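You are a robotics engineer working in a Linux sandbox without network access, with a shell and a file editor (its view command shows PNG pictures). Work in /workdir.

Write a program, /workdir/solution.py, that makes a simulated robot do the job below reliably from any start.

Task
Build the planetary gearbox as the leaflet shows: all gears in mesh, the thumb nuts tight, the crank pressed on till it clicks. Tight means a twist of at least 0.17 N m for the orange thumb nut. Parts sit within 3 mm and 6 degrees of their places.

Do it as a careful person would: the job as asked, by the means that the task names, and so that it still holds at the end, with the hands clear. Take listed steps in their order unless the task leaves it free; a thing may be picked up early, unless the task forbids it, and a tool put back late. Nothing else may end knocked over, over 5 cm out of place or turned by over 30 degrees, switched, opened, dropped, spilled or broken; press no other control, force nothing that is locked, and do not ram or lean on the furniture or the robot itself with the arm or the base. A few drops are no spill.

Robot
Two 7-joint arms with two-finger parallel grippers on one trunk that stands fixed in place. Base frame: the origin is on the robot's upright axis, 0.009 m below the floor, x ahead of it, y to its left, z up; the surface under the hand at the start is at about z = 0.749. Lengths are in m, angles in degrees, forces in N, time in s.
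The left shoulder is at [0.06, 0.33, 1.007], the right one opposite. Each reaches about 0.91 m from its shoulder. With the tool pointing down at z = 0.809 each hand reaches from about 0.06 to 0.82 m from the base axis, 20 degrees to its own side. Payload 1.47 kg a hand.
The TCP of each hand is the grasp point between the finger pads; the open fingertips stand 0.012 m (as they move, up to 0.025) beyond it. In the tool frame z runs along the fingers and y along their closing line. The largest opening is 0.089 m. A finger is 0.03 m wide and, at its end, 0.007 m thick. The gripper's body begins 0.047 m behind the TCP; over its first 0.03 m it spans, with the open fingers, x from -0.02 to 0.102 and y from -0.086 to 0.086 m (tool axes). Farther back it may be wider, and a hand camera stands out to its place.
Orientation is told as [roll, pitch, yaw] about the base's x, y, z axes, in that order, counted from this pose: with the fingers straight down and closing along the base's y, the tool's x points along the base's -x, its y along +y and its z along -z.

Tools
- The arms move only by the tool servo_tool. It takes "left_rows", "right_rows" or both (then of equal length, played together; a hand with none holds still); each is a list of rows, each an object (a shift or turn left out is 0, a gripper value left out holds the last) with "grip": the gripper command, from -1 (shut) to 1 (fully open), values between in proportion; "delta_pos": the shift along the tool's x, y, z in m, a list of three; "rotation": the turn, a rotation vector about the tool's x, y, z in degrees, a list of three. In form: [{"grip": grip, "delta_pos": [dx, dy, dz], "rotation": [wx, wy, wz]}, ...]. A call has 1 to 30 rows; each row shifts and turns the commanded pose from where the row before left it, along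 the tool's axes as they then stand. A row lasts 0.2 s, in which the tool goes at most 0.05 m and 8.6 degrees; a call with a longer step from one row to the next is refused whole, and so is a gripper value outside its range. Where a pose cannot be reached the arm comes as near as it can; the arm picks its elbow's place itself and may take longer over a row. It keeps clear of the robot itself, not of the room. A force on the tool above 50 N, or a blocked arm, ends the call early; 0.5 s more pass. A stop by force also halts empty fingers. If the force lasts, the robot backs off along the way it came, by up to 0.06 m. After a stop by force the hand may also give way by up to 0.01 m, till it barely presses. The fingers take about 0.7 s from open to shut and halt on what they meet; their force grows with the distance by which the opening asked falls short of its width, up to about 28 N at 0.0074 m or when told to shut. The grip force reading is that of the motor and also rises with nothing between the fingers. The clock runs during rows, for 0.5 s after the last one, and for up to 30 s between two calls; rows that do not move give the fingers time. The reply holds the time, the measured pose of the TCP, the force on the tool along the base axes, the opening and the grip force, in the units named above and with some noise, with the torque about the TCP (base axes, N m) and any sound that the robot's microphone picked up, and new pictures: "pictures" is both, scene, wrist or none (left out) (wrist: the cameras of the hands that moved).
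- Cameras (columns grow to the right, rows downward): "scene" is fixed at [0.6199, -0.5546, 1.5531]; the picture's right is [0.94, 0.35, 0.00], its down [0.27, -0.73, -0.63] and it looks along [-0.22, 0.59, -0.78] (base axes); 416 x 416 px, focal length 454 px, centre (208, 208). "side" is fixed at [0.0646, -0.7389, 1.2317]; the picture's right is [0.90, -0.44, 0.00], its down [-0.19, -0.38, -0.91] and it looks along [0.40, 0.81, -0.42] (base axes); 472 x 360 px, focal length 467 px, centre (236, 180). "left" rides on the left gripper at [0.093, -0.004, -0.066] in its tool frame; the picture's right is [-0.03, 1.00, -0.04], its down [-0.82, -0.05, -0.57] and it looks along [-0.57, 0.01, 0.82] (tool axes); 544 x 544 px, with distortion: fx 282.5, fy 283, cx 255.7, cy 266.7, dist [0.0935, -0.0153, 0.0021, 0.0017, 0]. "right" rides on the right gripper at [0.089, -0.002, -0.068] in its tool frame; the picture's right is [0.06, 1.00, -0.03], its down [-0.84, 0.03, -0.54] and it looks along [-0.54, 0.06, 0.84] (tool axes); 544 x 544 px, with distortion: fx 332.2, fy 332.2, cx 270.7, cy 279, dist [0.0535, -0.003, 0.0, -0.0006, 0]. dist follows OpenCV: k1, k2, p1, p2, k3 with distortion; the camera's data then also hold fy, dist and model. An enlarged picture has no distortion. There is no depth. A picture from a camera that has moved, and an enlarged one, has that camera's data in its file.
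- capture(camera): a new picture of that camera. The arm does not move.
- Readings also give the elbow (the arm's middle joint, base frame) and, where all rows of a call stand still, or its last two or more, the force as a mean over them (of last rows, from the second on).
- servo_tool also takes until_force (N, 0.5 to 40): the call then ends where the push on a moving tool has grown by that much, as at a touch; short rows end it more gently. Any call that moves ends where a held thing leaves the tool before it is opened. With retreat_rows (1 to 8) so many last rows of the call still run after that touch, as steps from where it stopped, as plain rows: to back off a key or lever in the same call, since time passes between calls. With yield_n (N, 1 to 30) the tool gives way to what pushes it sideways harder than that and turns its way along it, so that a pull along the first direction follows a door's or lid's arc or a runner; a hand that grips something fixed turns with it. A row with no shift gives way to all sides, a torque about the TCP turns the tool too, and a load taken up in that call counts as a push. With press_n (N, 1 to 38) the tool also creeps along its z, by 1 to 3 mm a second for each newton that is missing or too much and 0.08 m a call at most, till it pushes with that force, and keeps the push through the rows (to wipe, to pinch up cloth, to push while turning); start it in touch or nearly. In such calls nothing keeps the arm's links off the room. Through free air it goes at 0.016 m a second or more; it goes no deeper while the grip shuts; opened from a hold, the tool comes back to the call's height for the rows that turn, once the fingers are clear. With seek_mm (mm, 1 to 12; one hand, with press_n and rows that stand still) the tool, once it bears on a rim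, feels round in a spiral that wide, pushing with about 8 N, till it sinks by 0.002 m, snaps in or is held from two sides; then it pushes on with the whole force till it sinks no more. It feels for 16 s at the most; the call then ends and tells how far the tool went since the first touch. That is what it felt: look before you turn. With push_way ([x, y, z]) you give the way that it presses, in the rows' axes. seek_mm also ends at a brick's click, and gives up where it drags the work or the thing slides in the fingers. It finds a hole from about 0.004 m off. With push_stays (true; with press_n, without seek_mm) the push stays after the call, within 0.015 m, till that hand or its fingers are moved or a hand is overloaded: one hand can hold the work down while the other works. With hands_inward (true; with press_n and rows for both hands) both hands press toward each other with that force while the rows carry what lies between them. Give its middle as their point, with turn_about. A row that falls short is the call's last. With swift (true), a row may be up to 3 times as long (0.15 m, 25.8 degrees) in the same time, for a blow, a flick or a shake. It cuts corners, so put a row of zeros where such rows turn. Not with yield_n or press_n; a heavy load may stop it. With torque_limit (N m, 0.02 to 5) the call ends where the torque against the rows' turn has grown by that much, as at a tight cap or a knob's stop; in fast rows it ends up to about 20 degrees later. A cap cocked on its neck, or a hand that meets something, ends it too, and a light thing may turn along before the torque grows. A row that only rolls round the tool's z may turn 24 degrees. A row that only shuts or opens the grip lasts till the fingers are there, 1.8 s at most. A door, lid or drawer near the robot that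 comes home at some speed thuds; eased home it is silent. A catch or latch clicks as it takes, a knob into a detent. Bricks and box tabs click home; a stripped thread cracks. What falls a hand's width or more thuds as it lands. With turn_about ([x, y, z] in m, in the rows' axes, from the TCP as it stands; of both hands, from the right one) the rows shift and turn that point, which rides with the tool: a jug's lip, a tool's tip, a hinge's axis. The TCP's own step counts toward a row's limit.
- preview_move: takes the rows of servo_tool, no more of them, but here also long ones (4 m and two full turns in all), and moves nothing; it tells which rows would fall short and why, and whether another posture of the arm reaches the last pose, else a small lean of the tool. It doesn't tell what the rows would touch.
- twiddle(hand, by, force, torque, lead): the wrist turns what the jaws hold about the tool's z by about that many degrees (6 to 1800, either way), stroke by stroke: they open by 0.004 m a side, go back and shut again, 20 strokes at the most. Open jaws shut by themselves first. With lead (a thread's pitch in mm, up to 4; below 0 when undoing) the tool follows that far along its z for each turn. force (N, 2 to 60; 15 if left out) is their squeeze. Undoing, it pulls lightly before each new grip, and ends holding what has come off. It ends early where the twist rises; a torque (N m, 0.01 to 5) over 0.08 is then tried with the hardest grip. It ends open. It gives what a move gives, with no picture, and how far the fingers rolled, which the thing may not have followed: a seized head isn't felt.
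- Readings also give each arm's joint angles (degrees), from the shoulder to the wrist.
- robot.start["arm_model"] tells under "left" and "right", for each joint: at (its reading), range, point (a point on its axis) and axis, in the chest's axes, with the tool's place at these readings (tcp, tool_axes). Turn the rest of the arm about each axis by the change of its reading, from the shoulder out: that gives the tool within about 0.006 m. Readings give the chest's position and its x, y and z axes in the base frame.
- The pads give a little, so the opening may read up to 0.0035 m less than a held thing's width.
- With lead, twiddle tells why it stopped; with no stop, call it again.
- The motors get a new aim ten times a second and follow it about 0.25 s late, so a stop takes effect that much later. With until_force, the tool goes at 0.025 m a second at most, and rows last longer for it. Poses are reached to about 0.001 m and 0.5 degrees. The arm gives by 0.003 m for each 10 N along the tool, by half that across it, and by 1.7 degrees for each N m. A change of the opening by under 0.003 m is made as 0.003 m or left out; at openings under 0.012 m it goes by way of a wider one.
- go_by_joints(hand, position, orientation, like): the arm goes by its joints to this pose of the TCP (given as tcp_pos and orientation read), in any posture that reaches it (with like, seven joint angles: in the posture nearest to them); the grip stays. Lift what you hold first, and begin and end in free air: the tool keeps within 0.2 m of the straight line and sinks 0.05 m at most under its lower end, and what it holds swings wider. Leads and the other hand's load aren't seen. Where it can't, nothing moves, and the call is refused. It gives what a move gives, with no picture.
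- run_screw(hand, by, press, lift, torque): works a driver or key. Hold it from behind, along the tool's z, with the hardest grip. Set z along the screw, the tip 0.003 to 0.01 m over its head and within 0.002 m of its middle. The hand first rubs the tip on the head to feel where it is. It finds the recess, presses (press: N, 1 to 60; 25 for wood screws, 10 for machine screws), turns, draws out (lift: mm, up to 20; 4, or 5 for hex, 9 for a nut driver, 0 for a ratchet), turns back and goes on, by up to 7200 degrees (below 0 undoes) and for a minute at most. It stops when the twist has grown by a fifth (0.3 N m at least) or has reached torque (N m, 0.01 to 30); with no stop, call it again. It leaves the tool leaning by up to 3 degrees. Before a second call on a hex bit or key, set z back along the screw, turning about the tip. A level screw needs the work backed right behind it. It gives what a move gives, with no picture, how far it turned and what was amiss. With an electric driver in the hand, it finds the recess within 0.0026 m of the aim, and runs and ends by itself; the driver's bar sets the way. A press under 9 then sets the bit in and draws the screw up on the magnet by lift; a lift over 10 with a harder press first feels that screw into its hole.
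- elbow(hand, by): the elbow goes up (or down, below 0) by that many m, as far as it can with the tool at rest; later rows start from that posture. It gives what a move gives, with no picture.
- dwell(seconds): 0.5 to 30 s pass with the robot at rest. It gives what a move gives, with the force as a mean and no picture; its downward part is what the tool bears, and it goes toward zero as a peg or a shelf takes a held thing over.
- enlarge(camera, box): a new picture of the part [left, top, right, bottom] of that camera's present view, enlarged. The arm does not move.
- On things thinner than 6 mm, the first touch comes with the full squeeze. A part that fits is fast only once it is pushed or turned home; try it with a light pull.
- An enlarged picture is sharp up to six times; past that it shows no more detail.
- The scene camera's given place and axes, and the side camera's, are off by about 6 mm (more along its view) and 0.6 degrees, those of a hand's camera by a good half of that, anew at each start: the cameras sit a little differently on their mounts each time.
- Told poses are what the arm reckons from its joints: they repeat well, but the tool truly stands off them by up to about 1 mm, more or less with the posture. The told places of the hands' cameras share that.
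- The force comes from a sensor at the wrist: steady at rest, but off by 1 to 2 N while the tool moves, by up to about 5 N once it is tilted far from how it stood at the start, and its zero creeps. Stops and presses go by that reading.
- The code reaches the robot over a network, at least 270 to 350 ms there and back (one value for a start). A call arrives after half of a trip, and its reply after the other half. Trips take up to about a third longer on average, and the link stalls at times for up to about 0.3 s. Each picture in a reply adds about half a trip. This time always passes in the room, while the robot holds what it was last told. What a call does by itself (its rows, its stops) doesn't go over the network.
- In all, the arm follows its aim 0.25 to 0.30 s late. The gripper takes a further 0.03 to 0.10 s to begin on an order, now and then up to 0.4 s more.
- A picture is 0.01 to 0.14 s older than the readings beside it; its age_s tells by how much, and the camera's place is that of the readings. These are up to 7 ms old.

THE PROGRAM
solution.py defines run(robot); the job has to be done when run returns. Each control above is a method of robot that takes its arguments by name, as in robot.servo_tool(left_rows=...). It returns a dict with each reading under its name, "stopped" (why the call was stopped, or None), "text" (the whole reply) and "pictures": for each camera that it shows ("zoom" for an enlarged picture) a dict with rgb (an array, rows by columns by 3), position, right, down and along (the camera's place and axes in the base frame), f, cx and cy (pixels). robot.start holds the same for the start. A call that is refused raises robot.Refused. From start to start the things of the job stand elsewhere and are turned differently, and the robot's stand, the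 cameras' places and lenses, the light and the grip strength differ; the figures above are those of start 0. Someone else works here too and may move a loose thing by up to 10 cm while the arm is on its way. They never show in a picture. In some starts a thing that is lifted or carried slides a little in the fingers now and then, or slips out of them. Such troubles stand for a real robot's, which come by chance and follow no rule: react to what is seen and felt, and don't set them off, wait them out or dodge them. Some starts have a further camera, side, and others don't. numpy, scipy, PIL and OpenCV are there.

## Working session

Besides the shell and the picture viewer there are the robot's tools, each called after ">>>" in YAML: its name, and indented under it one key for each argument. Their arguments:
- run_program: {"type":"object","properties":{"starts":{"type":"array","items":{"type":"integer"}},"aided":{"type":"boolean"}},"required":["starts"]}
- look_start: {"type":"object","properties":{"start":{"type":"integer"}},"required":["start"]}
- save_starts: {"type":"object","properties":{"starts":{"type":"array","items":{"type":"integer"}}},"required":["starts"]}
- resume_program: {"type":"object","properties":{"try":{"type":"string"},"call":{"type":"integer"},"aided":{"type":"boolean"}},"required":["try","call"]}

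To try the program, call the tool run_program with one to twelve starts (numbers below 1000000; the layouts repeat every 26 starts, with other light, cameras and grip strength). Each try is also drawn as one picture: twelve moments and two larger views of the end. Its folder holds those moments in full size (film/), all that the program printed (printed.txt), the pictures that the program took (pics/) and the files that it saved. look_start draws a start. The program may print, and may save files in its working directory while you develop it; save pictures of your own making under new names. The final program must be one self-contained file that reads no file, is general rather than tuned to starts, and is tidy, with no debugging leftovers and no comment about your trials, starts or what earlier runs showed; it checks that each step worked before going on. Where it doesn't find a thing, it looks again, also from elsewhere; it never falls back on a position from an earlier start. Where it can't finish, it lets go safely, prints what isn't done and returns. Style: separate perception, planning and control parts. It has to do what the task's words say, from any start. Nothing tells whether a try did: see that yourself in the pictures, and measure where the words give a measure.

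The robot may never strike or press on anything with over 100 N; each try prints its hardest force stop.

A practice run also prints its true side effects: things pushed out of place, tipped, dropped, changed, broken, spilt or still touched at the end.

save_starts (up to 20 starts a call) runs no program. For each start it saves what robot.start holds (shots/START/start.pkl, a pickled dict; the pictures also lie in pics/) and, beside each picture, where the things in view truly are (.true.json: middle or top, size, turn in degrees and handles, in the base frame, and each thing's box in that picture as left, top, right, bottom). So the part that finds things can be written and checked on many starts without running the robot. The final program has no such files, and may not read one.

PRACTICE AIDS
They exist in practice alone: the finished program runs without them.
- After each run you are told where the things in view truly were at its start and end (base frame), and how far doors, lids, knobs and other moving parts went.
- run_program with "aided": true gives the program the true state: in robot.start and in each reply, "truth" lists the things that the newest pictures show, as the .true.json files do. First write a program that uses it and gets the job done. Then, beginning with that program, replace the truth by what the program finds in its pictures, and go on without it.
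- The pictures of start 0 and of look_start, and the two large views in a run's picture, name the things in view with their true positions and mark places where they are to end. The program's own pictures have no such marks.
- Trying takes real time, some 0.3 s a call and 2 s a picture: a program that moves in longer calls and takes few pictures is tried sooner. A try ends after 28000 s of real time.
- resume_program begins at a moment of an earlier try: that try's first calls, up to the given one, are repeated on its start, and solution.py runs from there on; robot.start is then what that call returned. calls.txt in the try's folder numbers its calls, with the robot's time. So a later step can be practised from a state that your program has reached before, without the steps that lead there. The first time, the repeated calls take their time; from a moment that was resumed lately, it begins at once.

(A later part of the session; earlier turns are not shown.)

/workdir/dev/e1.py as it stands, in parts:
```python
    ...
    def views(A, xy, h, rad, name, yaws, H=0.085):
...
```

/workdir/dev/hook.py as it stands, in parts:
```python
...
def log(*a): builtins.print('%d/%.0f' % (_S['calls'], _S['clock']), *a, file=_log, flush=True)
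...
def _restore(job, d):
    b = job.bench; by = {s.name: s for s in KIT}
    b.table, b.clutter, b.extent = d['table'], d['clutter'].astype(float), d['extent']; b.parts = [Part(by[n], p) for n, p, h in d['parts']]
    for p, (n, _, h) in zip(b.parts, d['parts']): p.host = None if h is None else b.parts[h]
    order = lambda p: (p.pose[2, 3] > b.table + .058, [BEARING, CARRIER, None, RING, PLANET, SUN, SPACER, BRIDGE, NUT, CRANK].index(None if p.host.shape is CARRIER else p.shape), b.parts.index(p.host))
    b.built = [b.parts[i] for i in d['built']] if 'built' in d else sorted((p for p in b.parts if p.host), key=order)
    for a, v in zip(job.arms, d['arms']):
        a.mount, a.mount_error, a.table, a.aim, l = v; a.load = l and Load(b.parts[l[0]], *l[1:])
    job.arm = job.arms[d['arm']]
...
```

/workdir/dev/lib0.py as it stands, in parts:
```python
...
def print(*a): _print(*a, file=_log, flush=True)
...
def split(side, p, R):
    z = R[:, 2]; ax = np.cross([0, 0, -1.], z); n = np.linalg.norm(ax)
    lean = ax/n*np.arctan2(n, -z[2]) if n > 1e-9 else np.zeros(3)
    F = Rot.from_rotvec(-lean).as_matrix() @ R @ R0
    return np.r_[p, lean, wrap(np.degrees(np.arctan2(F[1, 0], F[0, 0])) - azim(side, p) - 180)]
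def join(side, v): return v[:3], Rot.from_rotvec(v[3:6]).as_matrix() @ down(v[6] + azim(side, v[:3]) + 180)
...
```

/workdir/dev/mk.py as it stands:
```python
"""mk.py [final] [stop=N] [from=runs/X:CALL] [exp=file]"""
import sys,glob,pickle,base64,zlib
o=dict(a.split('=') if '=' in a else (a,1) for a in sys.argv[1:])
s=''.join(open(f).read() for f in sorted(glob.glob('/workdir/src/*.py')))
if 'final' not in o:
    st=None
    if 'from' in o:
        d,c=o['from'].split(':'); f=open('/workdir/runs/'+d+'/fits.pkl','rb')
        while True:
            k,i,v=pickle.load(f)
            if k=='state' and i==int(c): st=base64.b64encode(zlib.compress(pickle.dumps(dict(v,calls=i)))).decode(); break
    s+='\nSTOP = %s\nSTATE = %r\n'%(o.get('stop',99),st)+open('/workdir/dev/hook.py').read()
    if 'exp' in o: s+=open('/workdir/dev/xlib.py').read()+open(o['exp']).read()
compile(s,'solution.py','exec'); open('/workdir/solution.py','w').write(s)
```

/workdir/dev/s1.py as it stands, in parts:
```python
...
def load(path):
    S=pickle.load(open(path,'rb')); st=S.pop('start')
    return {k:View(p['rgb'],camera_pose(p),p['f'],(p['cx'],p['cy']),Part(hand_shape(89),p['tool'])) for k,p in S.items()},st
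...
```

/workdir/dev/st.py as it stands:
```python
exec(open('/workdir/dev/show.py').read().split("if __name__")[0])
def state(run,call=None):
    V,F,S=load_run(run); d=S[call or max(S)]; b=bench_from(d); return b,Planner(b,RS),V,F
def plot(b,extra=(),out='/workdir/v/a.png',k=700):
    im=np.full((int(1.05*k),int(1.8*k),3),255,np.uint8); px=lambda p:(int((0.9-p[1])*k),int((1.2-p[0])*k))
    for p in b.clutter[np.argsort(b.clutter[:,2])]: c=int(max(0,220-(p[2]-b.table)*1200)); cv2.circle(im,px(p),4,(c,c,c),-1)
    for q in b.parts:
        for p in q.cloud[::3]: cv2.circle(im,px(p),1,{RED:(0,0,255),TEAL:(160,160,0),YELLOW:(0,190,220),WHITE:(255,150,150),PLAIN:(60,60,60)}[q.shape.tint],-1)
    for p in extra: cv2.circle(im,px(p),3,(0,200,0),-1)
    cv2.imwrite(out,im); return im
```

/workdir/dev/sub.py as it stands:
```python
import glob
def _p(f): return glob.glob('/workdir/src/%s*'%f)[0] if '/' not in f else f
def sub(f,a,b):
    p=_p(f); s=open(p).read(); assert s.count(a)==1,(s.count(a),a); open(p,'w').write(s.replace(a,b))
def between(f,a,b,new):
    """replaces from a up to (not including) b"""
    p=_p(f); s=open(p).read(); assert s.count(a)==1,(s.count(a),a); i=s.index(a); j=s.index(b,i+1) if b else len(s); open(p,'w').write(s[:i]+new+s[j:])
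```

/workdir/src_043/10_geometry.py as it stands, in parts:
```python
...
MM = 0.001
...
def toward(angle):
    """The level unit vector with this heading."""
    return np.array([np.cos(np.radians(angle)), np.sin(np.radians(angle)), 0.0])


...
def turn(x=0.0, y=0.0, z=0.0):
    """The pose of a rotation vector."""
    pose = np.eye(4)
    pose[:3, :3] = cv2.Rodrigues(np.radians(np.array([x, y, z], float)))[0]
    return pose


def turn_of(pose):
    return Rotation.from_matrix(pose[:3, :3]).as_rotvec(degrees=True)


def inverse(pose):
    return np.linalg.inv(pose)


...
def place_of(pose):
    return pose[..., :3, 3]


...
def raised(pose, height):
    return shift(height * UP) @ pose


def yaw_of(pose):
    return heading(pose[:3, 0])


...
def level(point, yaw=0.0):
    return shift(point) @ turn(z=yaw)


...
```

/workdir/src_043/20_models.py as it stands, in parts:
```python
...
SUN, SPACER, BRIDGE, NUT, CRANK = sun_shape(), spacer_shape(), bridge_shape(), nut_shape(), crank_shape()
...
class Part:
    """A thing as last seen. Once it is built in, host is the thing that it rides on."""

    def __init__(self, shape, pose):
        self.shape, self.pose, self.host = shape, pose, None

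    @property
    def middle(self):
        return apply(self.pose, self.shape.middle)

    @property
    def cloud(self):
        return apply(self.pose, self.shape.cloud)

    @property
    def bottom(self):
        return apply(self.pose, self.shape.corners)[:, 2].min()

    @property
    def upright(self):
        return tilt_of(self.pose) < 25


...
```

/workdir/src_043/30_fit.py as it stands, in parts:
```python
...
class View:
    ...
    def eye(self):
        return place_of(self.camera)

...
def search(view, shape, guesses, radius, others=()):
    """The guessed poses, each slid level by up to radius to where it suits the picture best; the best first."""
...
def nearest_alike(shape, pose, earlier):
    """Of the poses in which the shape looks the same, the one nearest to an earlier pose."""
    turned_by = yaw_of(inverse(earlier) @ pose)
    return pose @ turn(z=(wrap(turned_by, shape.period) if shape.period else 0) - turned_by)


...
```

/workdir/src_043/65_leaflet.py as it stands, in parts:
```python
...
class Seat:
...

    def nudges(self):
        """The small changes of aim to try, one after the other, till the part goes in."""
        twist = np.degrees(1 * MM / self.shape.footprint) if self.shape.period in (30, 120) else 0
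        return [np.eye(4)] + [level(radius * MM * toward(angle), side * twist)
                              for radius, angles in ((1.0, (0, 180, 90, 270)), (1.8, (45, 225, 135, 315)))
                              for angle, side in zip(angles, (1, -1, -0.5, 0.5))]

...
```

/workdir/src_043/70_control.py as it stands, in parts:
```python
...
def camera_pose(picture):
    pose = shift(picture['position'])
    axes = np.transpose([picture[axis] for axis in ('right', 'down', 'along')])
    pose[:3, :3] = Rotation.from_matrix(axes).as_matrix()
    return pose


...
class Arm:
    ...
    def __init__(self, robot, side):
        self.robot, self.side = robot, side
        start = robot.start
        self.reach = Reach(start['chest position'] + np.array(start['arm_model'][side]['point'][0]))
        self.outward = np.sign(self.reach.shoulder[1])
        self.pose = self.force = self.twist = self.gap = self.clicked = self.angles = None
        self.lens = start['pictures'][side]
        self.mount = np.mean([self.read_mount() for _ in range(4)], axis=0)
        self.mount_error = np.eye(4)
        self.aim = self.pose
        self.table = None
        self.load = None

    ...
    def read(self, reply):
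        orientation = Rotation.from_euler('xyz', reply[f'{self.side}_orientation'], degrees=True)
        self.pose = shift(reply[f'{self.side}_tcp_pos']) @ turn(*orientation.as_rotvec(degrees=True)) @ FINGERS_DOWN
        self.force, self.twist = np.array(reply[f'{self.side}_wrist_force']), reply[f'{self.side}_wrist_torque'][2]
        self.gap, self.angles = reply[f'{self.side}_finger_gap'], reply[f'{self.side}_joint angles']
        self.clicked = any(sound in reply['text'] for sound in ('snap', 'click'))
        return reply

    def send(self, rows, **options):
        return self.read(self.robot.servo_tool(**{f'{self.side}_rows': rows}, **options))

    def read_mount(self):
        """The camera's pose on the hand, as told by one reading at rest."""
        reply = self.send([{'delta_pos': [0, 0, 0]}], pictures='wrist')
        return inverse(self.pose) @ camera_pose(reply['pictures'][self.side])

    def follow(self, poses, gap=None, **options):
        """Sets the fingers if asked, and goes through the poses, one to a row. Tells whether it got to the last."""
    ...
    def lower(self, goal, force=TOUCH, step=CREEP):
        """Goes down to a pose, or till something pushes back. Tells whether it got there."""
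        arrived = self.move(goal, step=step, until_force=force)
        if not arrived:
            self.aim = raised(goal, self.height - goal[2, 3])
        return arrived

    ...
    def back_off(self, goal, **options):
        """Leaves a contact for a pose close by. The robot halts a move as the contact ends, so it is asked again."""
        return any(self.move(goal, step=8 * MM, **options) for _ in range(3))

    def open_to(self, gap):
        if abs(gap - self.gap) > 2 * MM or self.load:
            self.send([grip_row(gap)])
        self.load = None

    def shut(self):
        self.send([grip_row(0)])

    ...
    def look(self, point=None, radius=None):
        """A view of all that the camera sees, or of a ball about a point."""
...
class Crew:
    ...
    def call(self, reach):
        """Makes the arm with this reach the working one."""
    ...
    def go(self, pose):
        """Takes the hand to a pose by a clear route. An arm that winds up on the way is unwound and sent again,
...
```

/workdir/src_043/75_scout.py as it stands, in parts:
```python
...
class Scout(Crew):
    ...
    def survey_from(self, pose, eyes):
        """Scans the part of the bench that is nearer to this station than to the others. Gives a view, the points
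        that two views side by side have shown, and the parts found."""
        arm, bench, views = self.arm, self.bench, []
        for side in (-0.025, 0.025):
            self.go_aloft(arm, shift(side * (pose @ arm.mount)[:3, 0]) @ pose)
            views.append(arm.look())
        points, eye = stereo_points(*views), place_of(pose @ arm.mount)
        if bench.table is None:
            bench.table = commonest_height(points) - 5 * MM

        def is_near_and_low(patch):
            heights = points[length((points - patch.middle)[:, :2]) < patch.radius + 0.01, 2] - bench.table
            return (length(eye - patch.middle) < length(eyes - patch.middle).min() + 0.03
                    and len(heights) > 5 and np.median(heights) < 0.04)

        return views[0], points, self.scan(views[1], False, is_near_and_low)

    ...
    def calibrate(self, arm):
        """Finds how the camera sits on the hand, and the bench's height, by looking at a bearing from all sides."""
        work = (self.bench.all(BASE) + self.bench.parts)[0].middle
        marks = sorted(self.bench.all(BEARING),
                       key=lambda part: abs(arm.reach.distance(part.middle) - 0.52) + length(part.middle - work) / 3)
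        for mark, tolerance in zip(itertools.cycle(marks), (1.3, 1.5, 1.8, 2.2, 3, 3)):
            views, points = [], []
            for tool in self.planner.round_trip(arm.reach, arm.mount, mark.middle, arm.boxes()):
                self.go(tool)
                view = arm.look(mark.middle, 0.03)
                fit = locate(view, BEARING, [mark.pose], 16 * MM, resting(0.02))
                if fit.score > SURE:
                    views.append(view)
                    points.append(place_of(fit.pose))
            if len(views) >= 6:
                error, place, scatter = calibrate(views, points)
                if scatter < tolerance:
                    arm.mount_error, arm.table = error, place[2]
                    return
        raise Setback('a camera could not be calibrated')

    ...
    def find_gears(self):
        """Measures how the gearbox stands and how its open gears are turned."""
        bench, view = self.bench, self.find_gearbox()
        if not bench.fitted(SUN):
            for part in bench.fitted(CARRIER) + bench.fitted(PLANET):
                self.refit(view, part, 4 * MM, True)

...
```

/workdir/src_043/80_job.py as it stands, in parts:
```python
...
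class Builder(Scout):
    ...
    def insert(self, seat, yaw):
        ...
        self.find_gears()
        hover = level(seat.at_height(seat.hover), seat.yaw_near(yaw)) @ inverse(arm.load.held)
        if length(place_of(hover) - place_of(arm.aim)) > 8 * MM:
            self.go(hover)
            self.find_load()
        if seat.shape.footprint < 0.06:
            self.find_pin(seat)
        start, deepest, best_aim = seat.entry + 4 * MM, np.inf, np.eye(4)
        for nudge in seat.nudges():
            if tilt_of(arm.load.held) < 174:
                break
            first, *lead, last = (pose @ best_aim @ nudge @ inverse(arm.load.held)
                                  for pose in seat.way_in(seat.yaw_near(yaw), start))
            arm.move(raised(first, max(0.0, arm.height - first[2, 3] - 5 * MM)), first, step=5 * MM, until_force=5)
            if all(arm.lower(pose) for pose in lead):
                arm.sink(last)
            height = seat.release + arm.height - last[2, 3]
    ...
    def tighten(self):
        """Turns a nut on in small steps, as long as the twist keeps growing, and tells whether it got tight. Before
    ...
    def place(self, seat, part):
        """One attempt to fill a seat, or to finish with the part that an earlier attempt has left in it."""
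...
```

>>> run_program:
  starts: [0,26]

```text
start 0: the program ran to its end; ended at 1081 s after 497 calls; force stops 0; side effects: none; picture: runs/044_start0/film.png
truly, at the start (base frame, m): gearbox base middle [0.431, 0.039, 0.787], turned -78.0 degrees; red bearing middle [0.481, -0.103, 0.753], turned 104.0 degrees; red bearing middle [0.359, -0.085, 0.753], turned 155.0 degrees; red bearing middle [0.281, 0.07, 0.753], turned 145.0 degrees; red bearing middle [0.327, 0.186, 0.753], turned -36.0 degrees; red bearing middle [0.261, 0.213, 0.753], turned 35.0 degrees; planet carrier middle [0.552, 0.223, 0.758], turned -50.0 degrees; ring gear middle [0.371, 0.31, 0.761], turned -157.0 degrees; planet gear middle [0.557, 0.023, 0.762], turned 29.0 degrees; planet gear middle [0.593, 0.384, 0.762], turned -69.0 degrees; planet gear middle [0.446, 0.21, 0.762], turned 35.0 degrees; sun gear middle [0.339, -0.303, 0.777], turned 14.0 degrees; three-armed bridge middle [0.473, -0.217, 0.754], turned -99.0 degrees; white spacer middle [0.518, 0.326, 0.758], turned 168.0 degrees; white spacer middle [0.631, -0.175, 0.758], turned -167.0 degrees; white spacer middle [0.324, -0.042, 0.758], turned 93.0 degrees
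truly, at the end (base frame, m): gearbox base middle [0.431, 0.039, 0.787], turned -78.0 degrees; red bearing middle [0.481, -0.103, 0.753], turned 104.0 degrees; red bearing middle [0.359, -0.085, 0.753], turned 155.0 degrees; red bearing middle [0.281, 0.07, 0.753], turned 145.0 degrees; red bearing middle [0.327, 0.186, 0.753], turned -36.0 degrees; red bearing middle [0.261, 0.213, 0.753], turned 35.0 degrees; planet carrier middle [0.552, 0.223, 0.758], turned -50.0 degrees; ring gear middle [0.371, 0.31, 0.761], turned -157.0 degrees; planet gear middle [0.557, 0.023, 0.762], turned 29.0 degrees; planet gear middle [0.593, 0.384, 0.762], turned -69.0 degrees; planet gear middle [0.446, 0.21, 0.762], turned 35.0 degrees; sun gear middle [0.339, -0.303, 0.777], turned 14.0 degrees; three-armed bridge middle [0.473, -0.217, 0.754], turned -99.0 degrees; white spacer middle [0.518, 0.326, 0.758], turned 168.0 degrees; white spacer middle [0.631, -0.175, 0.758], turned -167.0 degrees; white spacer middle [0.324, -0.042, 0.758], turned 93.0 degrees

start 26: the program ran to its end; ended at 1044 s after 497 calls; force stops 0; side effects: none; picture: runs/044_start26/film.png
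truly, at the start (base frame, m): gearbox base middle [0.431, 0.039, 0.771], turned -78.0 degrees; red bearing middle [0.481, -0.103, 0.737], turned 104.0 degrees; red bearing middle [0.359, -0.085, 0.737], turned 155.0 degrees; red bearing middle [0.281, 0.07, 0.737], turned 145.0 degrees; red bearing middle [0.327, 0.186, 0.737], turned -36.0 degrees; red bearing middle [0.261, 0.213, 0.737], turned 35.0 degrees; planet carrier middle [0.552, 0.223, 0.743], turned -50.0 degrees; ring gear middle [0.371, 0.31, 0.745], turned -157.0 degrees; planet gear middle [0.557, 0.023, 0.746], turned 29.0 degrees; planet gear middle [0.593, 0.384, 0.746], turned -69.0 degrees; planet gear middle [0.446, 0.21, 0.746], turned 35.0 degrees; sun gear middle [0.339, -0.303, 0.761], turned 14.0 degrees; three-armed bridge middle [0.473, -0.217, 0.738], turned -99.0 degrees; white spacer middle [0.518, 0.326, 0.742], turned 168.0 degrees; white spacer middle [0.631, -0.175, 0.742], turned -167.0 degrees; white spacer middle [0.324, -0.042, 0.742], turned 93.0 degrees
truly, at the end (base frame, m): gearbox base middle [0.431, 0.039, 0.771], turned -78.0 degrees; red bearing middle [0.481, -0.103, 0.737], turned 104.0 degrees; red bearing middle [0.359, -0.085, 0.737], turned 155.0 degrees; red bearing middle [0.281, 0.07, 0.737], turned 145.0 degrees; red bearing middle [0.327, 0.186, 0.737], turned -36.0 degrees; red bearing middle [0.261, 0.213, 0.737], turned 35.0 degrees; planet carrier middle [0.552, 0.223, 0.743], turned -50.0 degrees; ring gear middle [0.371, 0.31, 0.745], turned -157.0 degrees; planet gear middle [0.557, 0.023, 0.746], turned 29.0 degrees; planet gear middle [0.593, 0.384, 0.746], turned -69.0 degrees; planet gear middle [0.446, 0.21, 0.746], turned 35.0 degrees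; sun gear middle [0.339, -0.303, 0.761], turned 14.0 degrees; three-armed bridge middle [0.473, -0.217, 0.738], turned -99.0 degrees; white spacer middle [0.518, 0.326, 0.742], turned 168.0 degrees; white spacer middle [0.631, -0.175, 0.742], turned -167.0 degrees; white spacer middle [0.324, -0.042, 0.742], turned 93.0 degrees
```

```bash
cd /workdir && cat > dev/t1.py <<'E'
exec(open('/workdir/dev/st.py').read())
import pickle
np.set_printoptions(precision=2,suppress=True,linewidth=200)
for run in sys.argv[1:]:
    R=pickle.load(open('/workdir/runs/%s/track.pkl'%run,'rb'))
    for side in ('left','right'):
      for mode in (0,1):
        S=[r for r in R if r['side']==side and r['mode']==mode]
        E=np.array([[turn(z=-r['bearing'])[:3,:3]@(place_of(p)-place_of(g))*1e3 for g,p,a in r['e']] for r in S])
        print(run,side,mode,'rad mean',E[:,:,0].mean(0),'tan',E[:,:,1].mean(0),'\n      rms',np.sqrt((E[:,:,:2]**2).sum(2).mean(0)),'max',np.sqrt((E[:,:,:2]**2).sum(2).max(0)))
    T=np.array([[(inverse(g)@p)[:3,3]*1e3 for g,p,a in r['e']] for r in R]); print('tool x',T[:,:,0].mean(0),'y',T[:,:,1].mean(0))
    A=np.array([[turn_of(inverse(g)@p) for g,p,a in r['e']] for r in R]); print('tilt rms',np.sqrt((A[:,:,:2]**2).sum(2).mean(0)), 'mean',A[:,-1].mean(0))
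    for r in R[:6]: print(r['mode'],' '.join('(%.1f %.1f)'%tuple((turn(z=-r['bearing'])[:3,:3]@(place_of(p)-place_of(g))*1e3)[:2]) for g,p,a in r['e']))
E
python3 dev/t1.py 044_start0 044_start26
```

```text
044_start0 left 0 rad mean [-1.43 -1.51 -1.58 -1.19 -0.27 -0.11 -0.1 ] tan [ 1.13  1.12  1.18  0.81 -0.04 -0.11  0.01] 
      rms [7.03 7.05 6.67 5.01 1.46 1.   0.65] max [24.29 24.38 23.07 17.32  4.88  3.14  1.94]
044_start0 left 1 rad mean [-0.2  -0.15 -0.07 -0.06  0.07  0.09 -0.07] tan [-0.28 -0.2  -0.05  0.03 -0.05  0.    0.09] 
      rms [0.66 0.51 0.33 0.4  0.52 0.51 0.65] max [1.21 0.85 0.57 0.76 0.96 0.73 1.  ]
044_start0 right 0 rad mean [-0.02 -0.1  -0.14 -0.08  0.11  0.06 -0.02] tan [ 0.01 -0.   -0.11 -0.11 -0.08 -0.14 -0.07] 
      rms [0.47 0.32 0.41 0.31 0.41 0.33 0.42] max [0.89 0.55 0.68 0.65 0.83 0.53 0.65]
044_start0 right 1 rad mean [ 4.15  4.09 -0.2   0.1   0.25  0.42  0.17] tan [21.27 21.29 -0.11  0.21  0.2   0.13  0.02] 
      rms [75.5  75.38  0.46  0.58  0.54  0.62  0.51] max [261.54 261.13   0.79   1.11   0.81   1.16   0.87]
tool x [ 3.66  3.61 -0.43 -0.27  0.04  0.13 -0.  ] y [-3.97 -3.96 -0.36 -0.27 -0.08 -0.    0.05]
tilt rms [0.21 0.19 0.2  0.19 0.21 0.21 0.21] mean [ 0.01 -0.03 -0.01]
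0 (0.1 -0.5) (0.1 -0.3) (-0.3 -0.0) (-0.2 0.0) (-0.0 -0.1) (0.0 -0.1) (-0.3 -0.3)
1 (-0.5 -0.2) (-0.3 -0.5) (-0.3 -0.3) (-0.1 -0.2) (-0.1 0.1) (0.2 0.4) (0.3 0.4)
0 (-0.1 -0.1) (-0.2 -0.2) (0.2 0.3) (0.3 0.1) (0.2 -0.5) (-0.1 -0.4) (0.2 0.4)
1 (0.3 -0.5) (0.5 -0.1) (0.1 -0.2) (0.2 0.1) (-0.4 0.5) (-0.3 0.3) (0.1 0.6)
0 (-19.4 14.6) (-19.5 14.7) (-18.2 14.2) (-14.3 9.8) (-4.8 0.7) (-3.1 0.2) (-1.9 -0.2)
1 (-1.2 0.1) (-0.8 0.2) (-0.2 -0.2) (-0.2 -0.2) (0.0 -0.1) (-0.0 -0.2) (-0.2 0.6)
044_start26 left 0 rad mean [-1.6  -1.74 -1.51 -1.2  -0.79 -0.81 -0.12] tan [1.1  1.23 1.11 0.76 0.4  0.47 0.04] 
      rms [6.88 7.04 6.56 4.87 3.43 3.6  0.7 ] max [23.75 24.35 22.66 16.82 11.78 12.36  2.07]
044_start26 left 1 rad mean [-0.16 -0.17  0.12 -0.1   0.1   0.06 -0.04] tan [-0.04 -0.08 -0.01 -0.06 -0.01 -0.01  0.1 ] 
      rms [0.47 0.39 0.38 0.48 0.5  0.39 0.43] max [0.84 0.75 0.71 0.96 1.05 0.7  0.74]
044_start26 right 0 rad mean [ 0.15 -0.01 -0.01  0.   -0.    0.01  0.05] tan [ 0.38  0.19 -0.06 -0.04 -0.04 -0.03 -0.06] 
      rms [0.67 0.49 0.41 0.3  0.28 0.32 0.42] max [1.43 0.75 0.89 0.5  0.56 0.48 0.63]
044_start26 right 1 rad mean [ 4.13  4.07 -0.16  0.1   0.17  0.24  0.3 ] tan [21.28 21.29 -0.04  0.05 -0.11 -0.12 -0.19] 
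      rms [75.48 75.5   0.42  0.5   0.57  0.59  0.65] max [261.45 261.54   0.67   1.18   0.97   1.19   1.23]
tool x [ 3.67  3.6  -0.35 -0.29 -0.24 -0.19 -0.04] y [-3.97 -3.96 -0.28 -0.18 -0.12 -0.12  0.01]
tilt rms [0.19 0.19 0.19 0.19 0.18 0.19 0.19] mean [ 0.03 -0.05 -0.03]
0 (-0.5 -0.4) (-0.6 -0.1) (-0.5 -0.2) (-0.4 -0.1) (-0.3 -0.0) (0.2 -0.0) (0.1 -0.2)
1 (-0.5 0.1) (-0.4 -0.1) (0.7 0.3) (-0.6 -0.4) (-0.4 -0.5) (-0.7 -0.2) (-0.6 0.3)
0 (-0.9 -0.5) (-0.8 -0.4) (0.2 0.0) (0.1 -0.1) (-0.3 -0.2) (-0.6 -0.5) (0.2 -0.4)
1 (0.2 0.8) (-0.1 0.1) (0.1 -0.2) (0.2 -0.2) (0.6 -0.1) (0.4 -0.1) (-0.2 0.1)
0 (-19.3 13.9) (-19.4 14.7) (-17.9 13.9) (-14.2 9.0) (-10.6 5.1) (-10.9 5.9) (-2.1 -0.2)
1 (0.3 -0.4) (0.6 -0.2) (0.4 -0.5) (0.4 -0.6) (0.2 -0.1) (-0.2 -0.4) (-0.1 0.2)
```

```bash
cd /workdir && cat > dev/B <<'E'
#!/usr/bin/env python3
import sys,glob,re,numpy as np,collections
np.set_printoptions(precision=2,suppress=True,linewidth=200)
S=collections.defaultdict(list); v=lambda s:np.array(s.split(),float)
for d in [d for a in sys.argv[1:] for d in glob.glob('/workdir/runs/%s*'%a)]:
    t=open(d+'/log.txt').read()
    for seg in re.split(r'\n(?=\d+/\d+ INSERT)',t)[1:]:
        seg=seg.split('CHECKPOINT')[0]
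        if 'SETBACK' in seg or 'SEATED' not in seg: continue
        L=seg.split('\n'); name=re.search(r'seat:(.*?)\[',seg)[1]
        i=[i for i,l in enumerate(L) if 'SUNK' in l][-1]
        m=re.search(r'\} \[(.*?)\] \[(.*?)\] F \[(.*?)\]',L[i-1]); a=np.radians(v(m[2])[2]); R=np.array([[-np.cos(a),-np.sin(a)],[-np.sin(a),np.cos(a)]])
        seated=v(re.search(r'SEATED.*?\[(.*?)\]',seg)[1]); dd=v(re.search(r' d \[(.*?)\]',seg.split('INSPECT')[1])[1])
        pin=re.search(r' d \[(.*?)\]',seg.split('FIND_PIN')[1]) if 'FIND_PIN' in seg else None
        S[name].append(np.r_[R@seated[:2],R@dd[:2],R@v(m[3])[:2],R@v(pin[1])[:2] if pin else (0,0),seated[2]])
print('                    part-pin    part-letgo  force      pin-host    z')
for n,x in S.items(): print('%-15s %2d'%(n,len(x)),np.mean(x,0),np.std(x,0))
E
chmod +x dev/B; dev/B 042 043
```

```text
                    part-pin    part-letgo  force      pin-host    z
bearing         108 [ 0.12  0.08 -0.06  0.01  0.1   0.04 -0.04 -0.07 -0.3 ] [0.45 1.42 0.28 0.27 0.45 0.39 0.33 0.29 0.65]
planet carrier  23 [ 0.02 -0.14  0.19  0.01  0.   -0.06  0.11 -0.05 -0.04] [0.45 0.58 0.15 0.17 0.31 0.36 0.44 0.16 0.35]
ring gear       22 [ 0.14  0.09  0.19  0.05  0.08 -0.13  0.    0.    0.37] [0.39 0.44 0.33 0.25 0.34 0.42 0.   0.   0.4 ]
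planet gear     66 [ 0.05  0.08  0.18 -0.06 -0.04  0.    0.24 -0.06 -0.21] [0.49 0.47 0.22 0.2  0.44 0.35 0.23 0.25 0.49]
sun gear        21 [ 0.34 -0.1   0.33 -0.03  0.22  0.07 -0.3   0.09  0.18] [0.62 0.74 0.22 0.17 0.37 0.5  0.43 0.33 0.37]
spacer          63 [ 0.46 -0.06  0.19 -0.03  0.11  0.01 -0.42 -0.12  0.28] [0.45 0.39 0.15 0.15 0.44 0.45 0.46 0.49 0.38]
bridge          21 [-0.1  -0.13  0.11 -0.04  0.2   0.16  0.    0.    0.22] [0.54 0.43 0.4  0.36 0.44 0.47 0.   0.   0.36]
thumb nut       60 [ 0.17  0.   -0.05 -0.    0.14  0.17 -0.15 -0.07 -0.12] [0.44 0.51 0.18 0.18 0.51 0.57 0.48 0.49 0.45]
crank           19 [ 0.24  0.1   0.09 -0.16  0.02  0.07 -0.11 -0.38  0.06] [0.51 0.26 0.47 0.23 0.57 0.66 0.52 0.74 0.55]
```

```bash
cd /workdir && python3 - <<'E'
exec(open('/workdir/dev/sub.py').read())
sub('70',"""        self.mount = np.mean([self.read_mount() for _ in range(4)], axis=0)
        self.mount_error = np.eye(4)
""","""        self.mounts, self.mount_error = [], np.eye(4)
        self.read_mount()
""")
sub('70',"""    @property
    def holding(self):""","""    @property
    def mount(self):
        \"\"\"The camera's pose on the hand. Readings are a little off, differently in each place, so this is a mean.\"\"\"
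        return np.mean(self.mounts, axis=0)

    @property
    def holding(self):""")
sub('70','''        """The camera's pose on the hand, as told by one reading at rest."""
        reply = self.send([{'delta_pos': [0, 0, 0]}], pictures='wrist')
        return inverse(self.pose) @ camera_pose(reply['pictures'][self.side])
''','''        """Takes note of the camera's pose on the hand, as told at rest in this place."""
        reply = self.send([{'delta_pos': [0, 0, 0]}], pictures='wrist')
        self.mounts.append(inverse(self.pose) @ camera_pose(reply['pictures'][self.side]))
''')
sub('75',"""            views.append(arm.look())
        points, eye""","""            arm.read_mount()
            views.append(arm.look())
        points, eye""")
sub('75',"""                self.go(tool)
                view = arm.look(mark""","""                self.go(tool)
                arm.read_mount()
                view = arm.look(mark""")
sub('65','''    def nudges(self):
        """The small changes of aim to try, one after the other, till the part goes in."""''','''    def nudges(self, held):
        """The small changes of aim to try till the part goes in; the first of them leads away from the camera."""''')
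sub('65',"""toward(angle), side * twist)
                              for radius, angles in ((1.0, (0, 180, 90, 270)), (1.8, (45, 225, 135, 315)))""","""toward(yaw_of(inverse(held)) + angle), side * twist)
                              for radius, angles in ((1.0, (180, 0, 90, 270)), (1.8, (225, 135, 45, 315)))""")
sub('80',"seat.nudges():","seat.nudges(arm.load.held):")
E
cat src/10_geometry.py | sed -n 1,116p; cat dev/xlib.py | head -30; grep -n "mount" src/*.py | cut -c1-170
```

```text
"""Builds the planetary gearbox of the leaflet with a two-armed robot.

The file has five parts: geometry and the models of the parts, perception (pictures to poses), planning
(poses to grasps and paths), control (the arms) and the job itself (the leaflet's steps, each one checked).
Lengths are in metres and angles in degrees; only the models are written down in millimetres.
A pose is a 4 x 4 matrix, in the base frame unless its name says otherwise.
"""
import itertools
from collections import namedtuple
from functools import cached_property, lru_cache

import cv2
import numpy as np
from scipy.optimize import least_squares
from scipy.spatial import ConvexHull, cKDTree
from scipy.spatial.transform import Rotation

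# ----------------------------------------------------------------------------------------------------------------
# Geometry
# ----------------------------------------------------------------------------------------------------------------

MM = 0.001
UP = np.array([0.0, 0.0, 1.0])
FINGERS_DOWN = np.diag([-1.0, 1.0, -1.0, 1.0])


def wrap(angle, period=360.0):
    return (angle + period / 2) % period - period / 2


def length(vectors):
    return np.linalg.norm(vectors, axis=-1)


def unit(vectors):
    return vectors / np.maximum(length(vectors), 1e-12)[..., None]


def heading(vector):
    return np.degrees(np.arctan2(vector[..., 1], vector[..., 0]))


def toward(angle):
    """The level unit vector with this heading."""
    return np.array([np.cos(np.radians(angle)), np.sin(np.radians(angle)), 0.0])


def shift(vector):
    pose = np.eye(4)
    pose[:3, 3] = vector
    return pose


def turn(x=0.0, y=0.0, z=0.0):
    """The pose of a rotation vector."""
    pose = np.eye(4)
    pose[:3, :3] = cv2.Rodrigues(np.radians(np.array([x, y, z], float)))[0]
    return pose


def turn_of(pose):
    return Rotation.from_matrix(pose[:3, :3]).as_rotvec(degrees=True)


def inverse(pose):
    return np.linalg.inv(pose)


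def apply(pose, points):
    return np.asarray(points) @ pose[:3, :3].T + pose[:3, 3]


def place_of(pose):
    return pose[..., :3, 3]


def placed(pose, point):
    """The pose with the same axes at another point."""
    return shift(point - place_of(pose)) @ pose


def raised(pose, height):
    return shift(height * UP) @ pose


def yaw_of(pose):
    return heading(pose[:3, 0])


def tilt_of(pose):
    return np.degrees(np.arccos(np.clip(pose[..., 2, 2], -1, 1)))


def level(point, yaw=0.0):
    return shift(point) @ turn(z=yaw)


def swing(start, end):
    """The smallest rotation vector that takes one direction into another."""
    axis = np.cross(start, end)
    return unit(axis) * np.degrees(np.arctan2(length(axis), np.dot(start, end)))


def thinned(points, cell):
    return points[np.sort(np.unique(np.floor(points / cell), axis=0, return_index=True)[1])]


def box_corners(boxes):
    return np.array([corner for box in boxes for corner in itertools.product(*box.T)])


def distance_to_segment(points, start, end):
    share = np.clip((points - start) @ (end - start) / ((end - start) @ (end - start)), 0, 1)
    return length(points - start - share[:, None] * (end - start))


Z = {'delta_pos': [0, 0, 0]}
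def take(self, seat):
    part = sorted(self.bench.loose(seat.shape), key=lambda part: length(part.middle - seat.point))
    plans = [(p, self.planner.fitting(p, seat.goals())) for p in part]
    part, transfer = min([p for p in plans if p[1]], key=lambda plan: plan[1].cost + 0.3 * (plan[1].reach is not self.arm.reach))
    self.pick(part, transfer); return part, transfer.goal, self.arm
def where(self, seat, tag):
    p = self.arm.pose @ self.arm.load.held
    log('>>', tag, 'off', np.round((place_of(p) - seat.point) * 1e3, 2).tolist())
def inhand(self):
    arm = self.arm; p, held, w = arm.load
    view = arm.look(apply(arm.pose @ held, p.shape.middle), p.shape.radius + 0.009)
    fit = refine([view], p.shape, arm.pose @ held, np.array([1 * MM, 0.6 * MM, 1 * MM, 2, 10, 4]), axes=arm.pose[:3, :3])
    if fit.score > 0.5: arm.load = arm.load._replace(held=inverse(arm.pose) @ fit.pose)
def spiral(r, n, turns):
    pts = [np.zeros(3)] + [r * min(1, 2.0 * (i + 1) / n) * toward(360 * turns * i / n) for i in range(n - 1)] + [np.zeros(3)]
    return [{'delta_pos': (b - a).tolist()} for a, b in itertools.pairwise(pts)]
src/40_survey.py:154:    """The camera's error on its mount, and the true place of one point that each view has measured."""
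src/60_plan.py:51:def facing(tool, mount, point, distance, slant):
src/60_plan.py:53:    return shift(point - apply(tool, place_of(mount) + distance * turn(y=-slant)[:3, 2])) @ tool
src/60_plan.py:218:    def viewpoints(self, reach, mount, point, radius, like, boxes, but=None):
src/60_plan.py:225:            tool = facing(tool, mount, point, distance, slant)
src/60_plan.py:232:    def round_trip(self, reach, mount, point, boxes):
src/60_plan.py:238:            tool = facing(hand_pose(0, reach.bearing(point) + 180 + twist, lean), mount, point, distance, slant)
src/70_control.py:48:        self.mounts, self.mount_error = [], np.eye(4)
src/70_control.py:49:        self.read_mount()
src/70_control.py:59:    def mount(self):
src/70_control.py:61:        return np.mean(self.mounts, axis=0)
src/70_control.py:87:    def read_mount(self):
src/70_control.py:90:        self.mounts.append(inverse(self.pose) @ camera_pose(reply['pictures'][self.side]))
src/70_control.py:184:            local = apply(inverse(self.pose @ self.mount @ self.mount_error), point)
src/70_control.py:192:        self.pose = told @ inverse(self.mount)
src/70_control.py:193:        return View(picture['rgb'], told @ self.mount_error, picture['f'], (picture['cx'], picture['cy']),
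src/70_control.py:259:        poses = self.planner.viewpoints(arm.reach, arm.mount, point, radius, like, arm.boxes(),
src/75_scout.py:51:            self.go_aloft(arm, shift(side * (pose @ arm.mount)[:3, 0]) @ pose)
src/75_scout.py:52:            arm.read_mount()
src/75_scout.py:54:        points, eye = stereo_points(*views), place_of(pose @ arm.mount)
src/75_scout.py:68:        eyes = np.array([place_of(pose @ arm.mount) for arm, pose in stations])
src/75_scout.py:83:            view.camera = view.camera @ arm.mount_error
src/75_scout.py:90:        bench.take_stock(np.vstack([apply(view.camera @ arm.mount_error @ inverse(view.camera), points)
src/75_scout.py:100:            for tool in self.planner.round_trip(arm.reach, arm.mount, mark.middle, arm.boxes()):
src/75_scout.py:102:                arm.read_mount()
src/75_scout.py:111:                    arm.mount_error, arm.table = error, place[2]
```

```bash
cd /workdir && sed -i 's/a.mount, a.mount_error, a.table, a.aim, l = v; a.load/m, a.mount_error, a.table, a.aim, l = v; a.mounts = [m]; a.load/' dev/hook.py && cat > dev/exp_nuts.py <<'E'

_nuts = []
_so = Builder.screw_on
def _so2(self, nut, seat, tool):
    r = _so(self, nut, seat, tool)
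    if r and seat not in [s for _, s in _nuts]: _nuts.append((nut, seat))
    return r
Builder.screw_on = _so2
def experiment(job):
    if _S['seat'] == 18 and not _S.get('done'):
        _S['done'] = 1
        for nut, seat in _nuts[:2]:
            grasp = seat.transfer.grasp
            get = lambda: level(place_of(nut.pose), yaw_of(nearest_alike(NUT, nut.pose, seat.transfer.goal))) @ grasp.tool
            arm = job.call(seat.transfer.reach); arm.open_to(grasp.width + 9 * MM); job.go(raised(get(), .05)); job.find_gears()
            job.go(raised(get(), .03)); arm.lower(get(), 4, step=5 * MM); gap = arm.gap; T = [arm.twist]; arm.shut(); T.append(arm.twist)
            for k in range(10): arm.follow([arm.aim @ turn(z=-1.0)]); T.append(arm.twist)
            log('LOOSEN', T)
            arm.open_to(gap); log('RETIGHT', job.tighten()); arm.back_off(raised(arm.aim, .04))
E
python3 dev/mk.py exp=dev/exp_nuts.py && awk 'length>120' src/*.py | head
```

```text
(no output)
```

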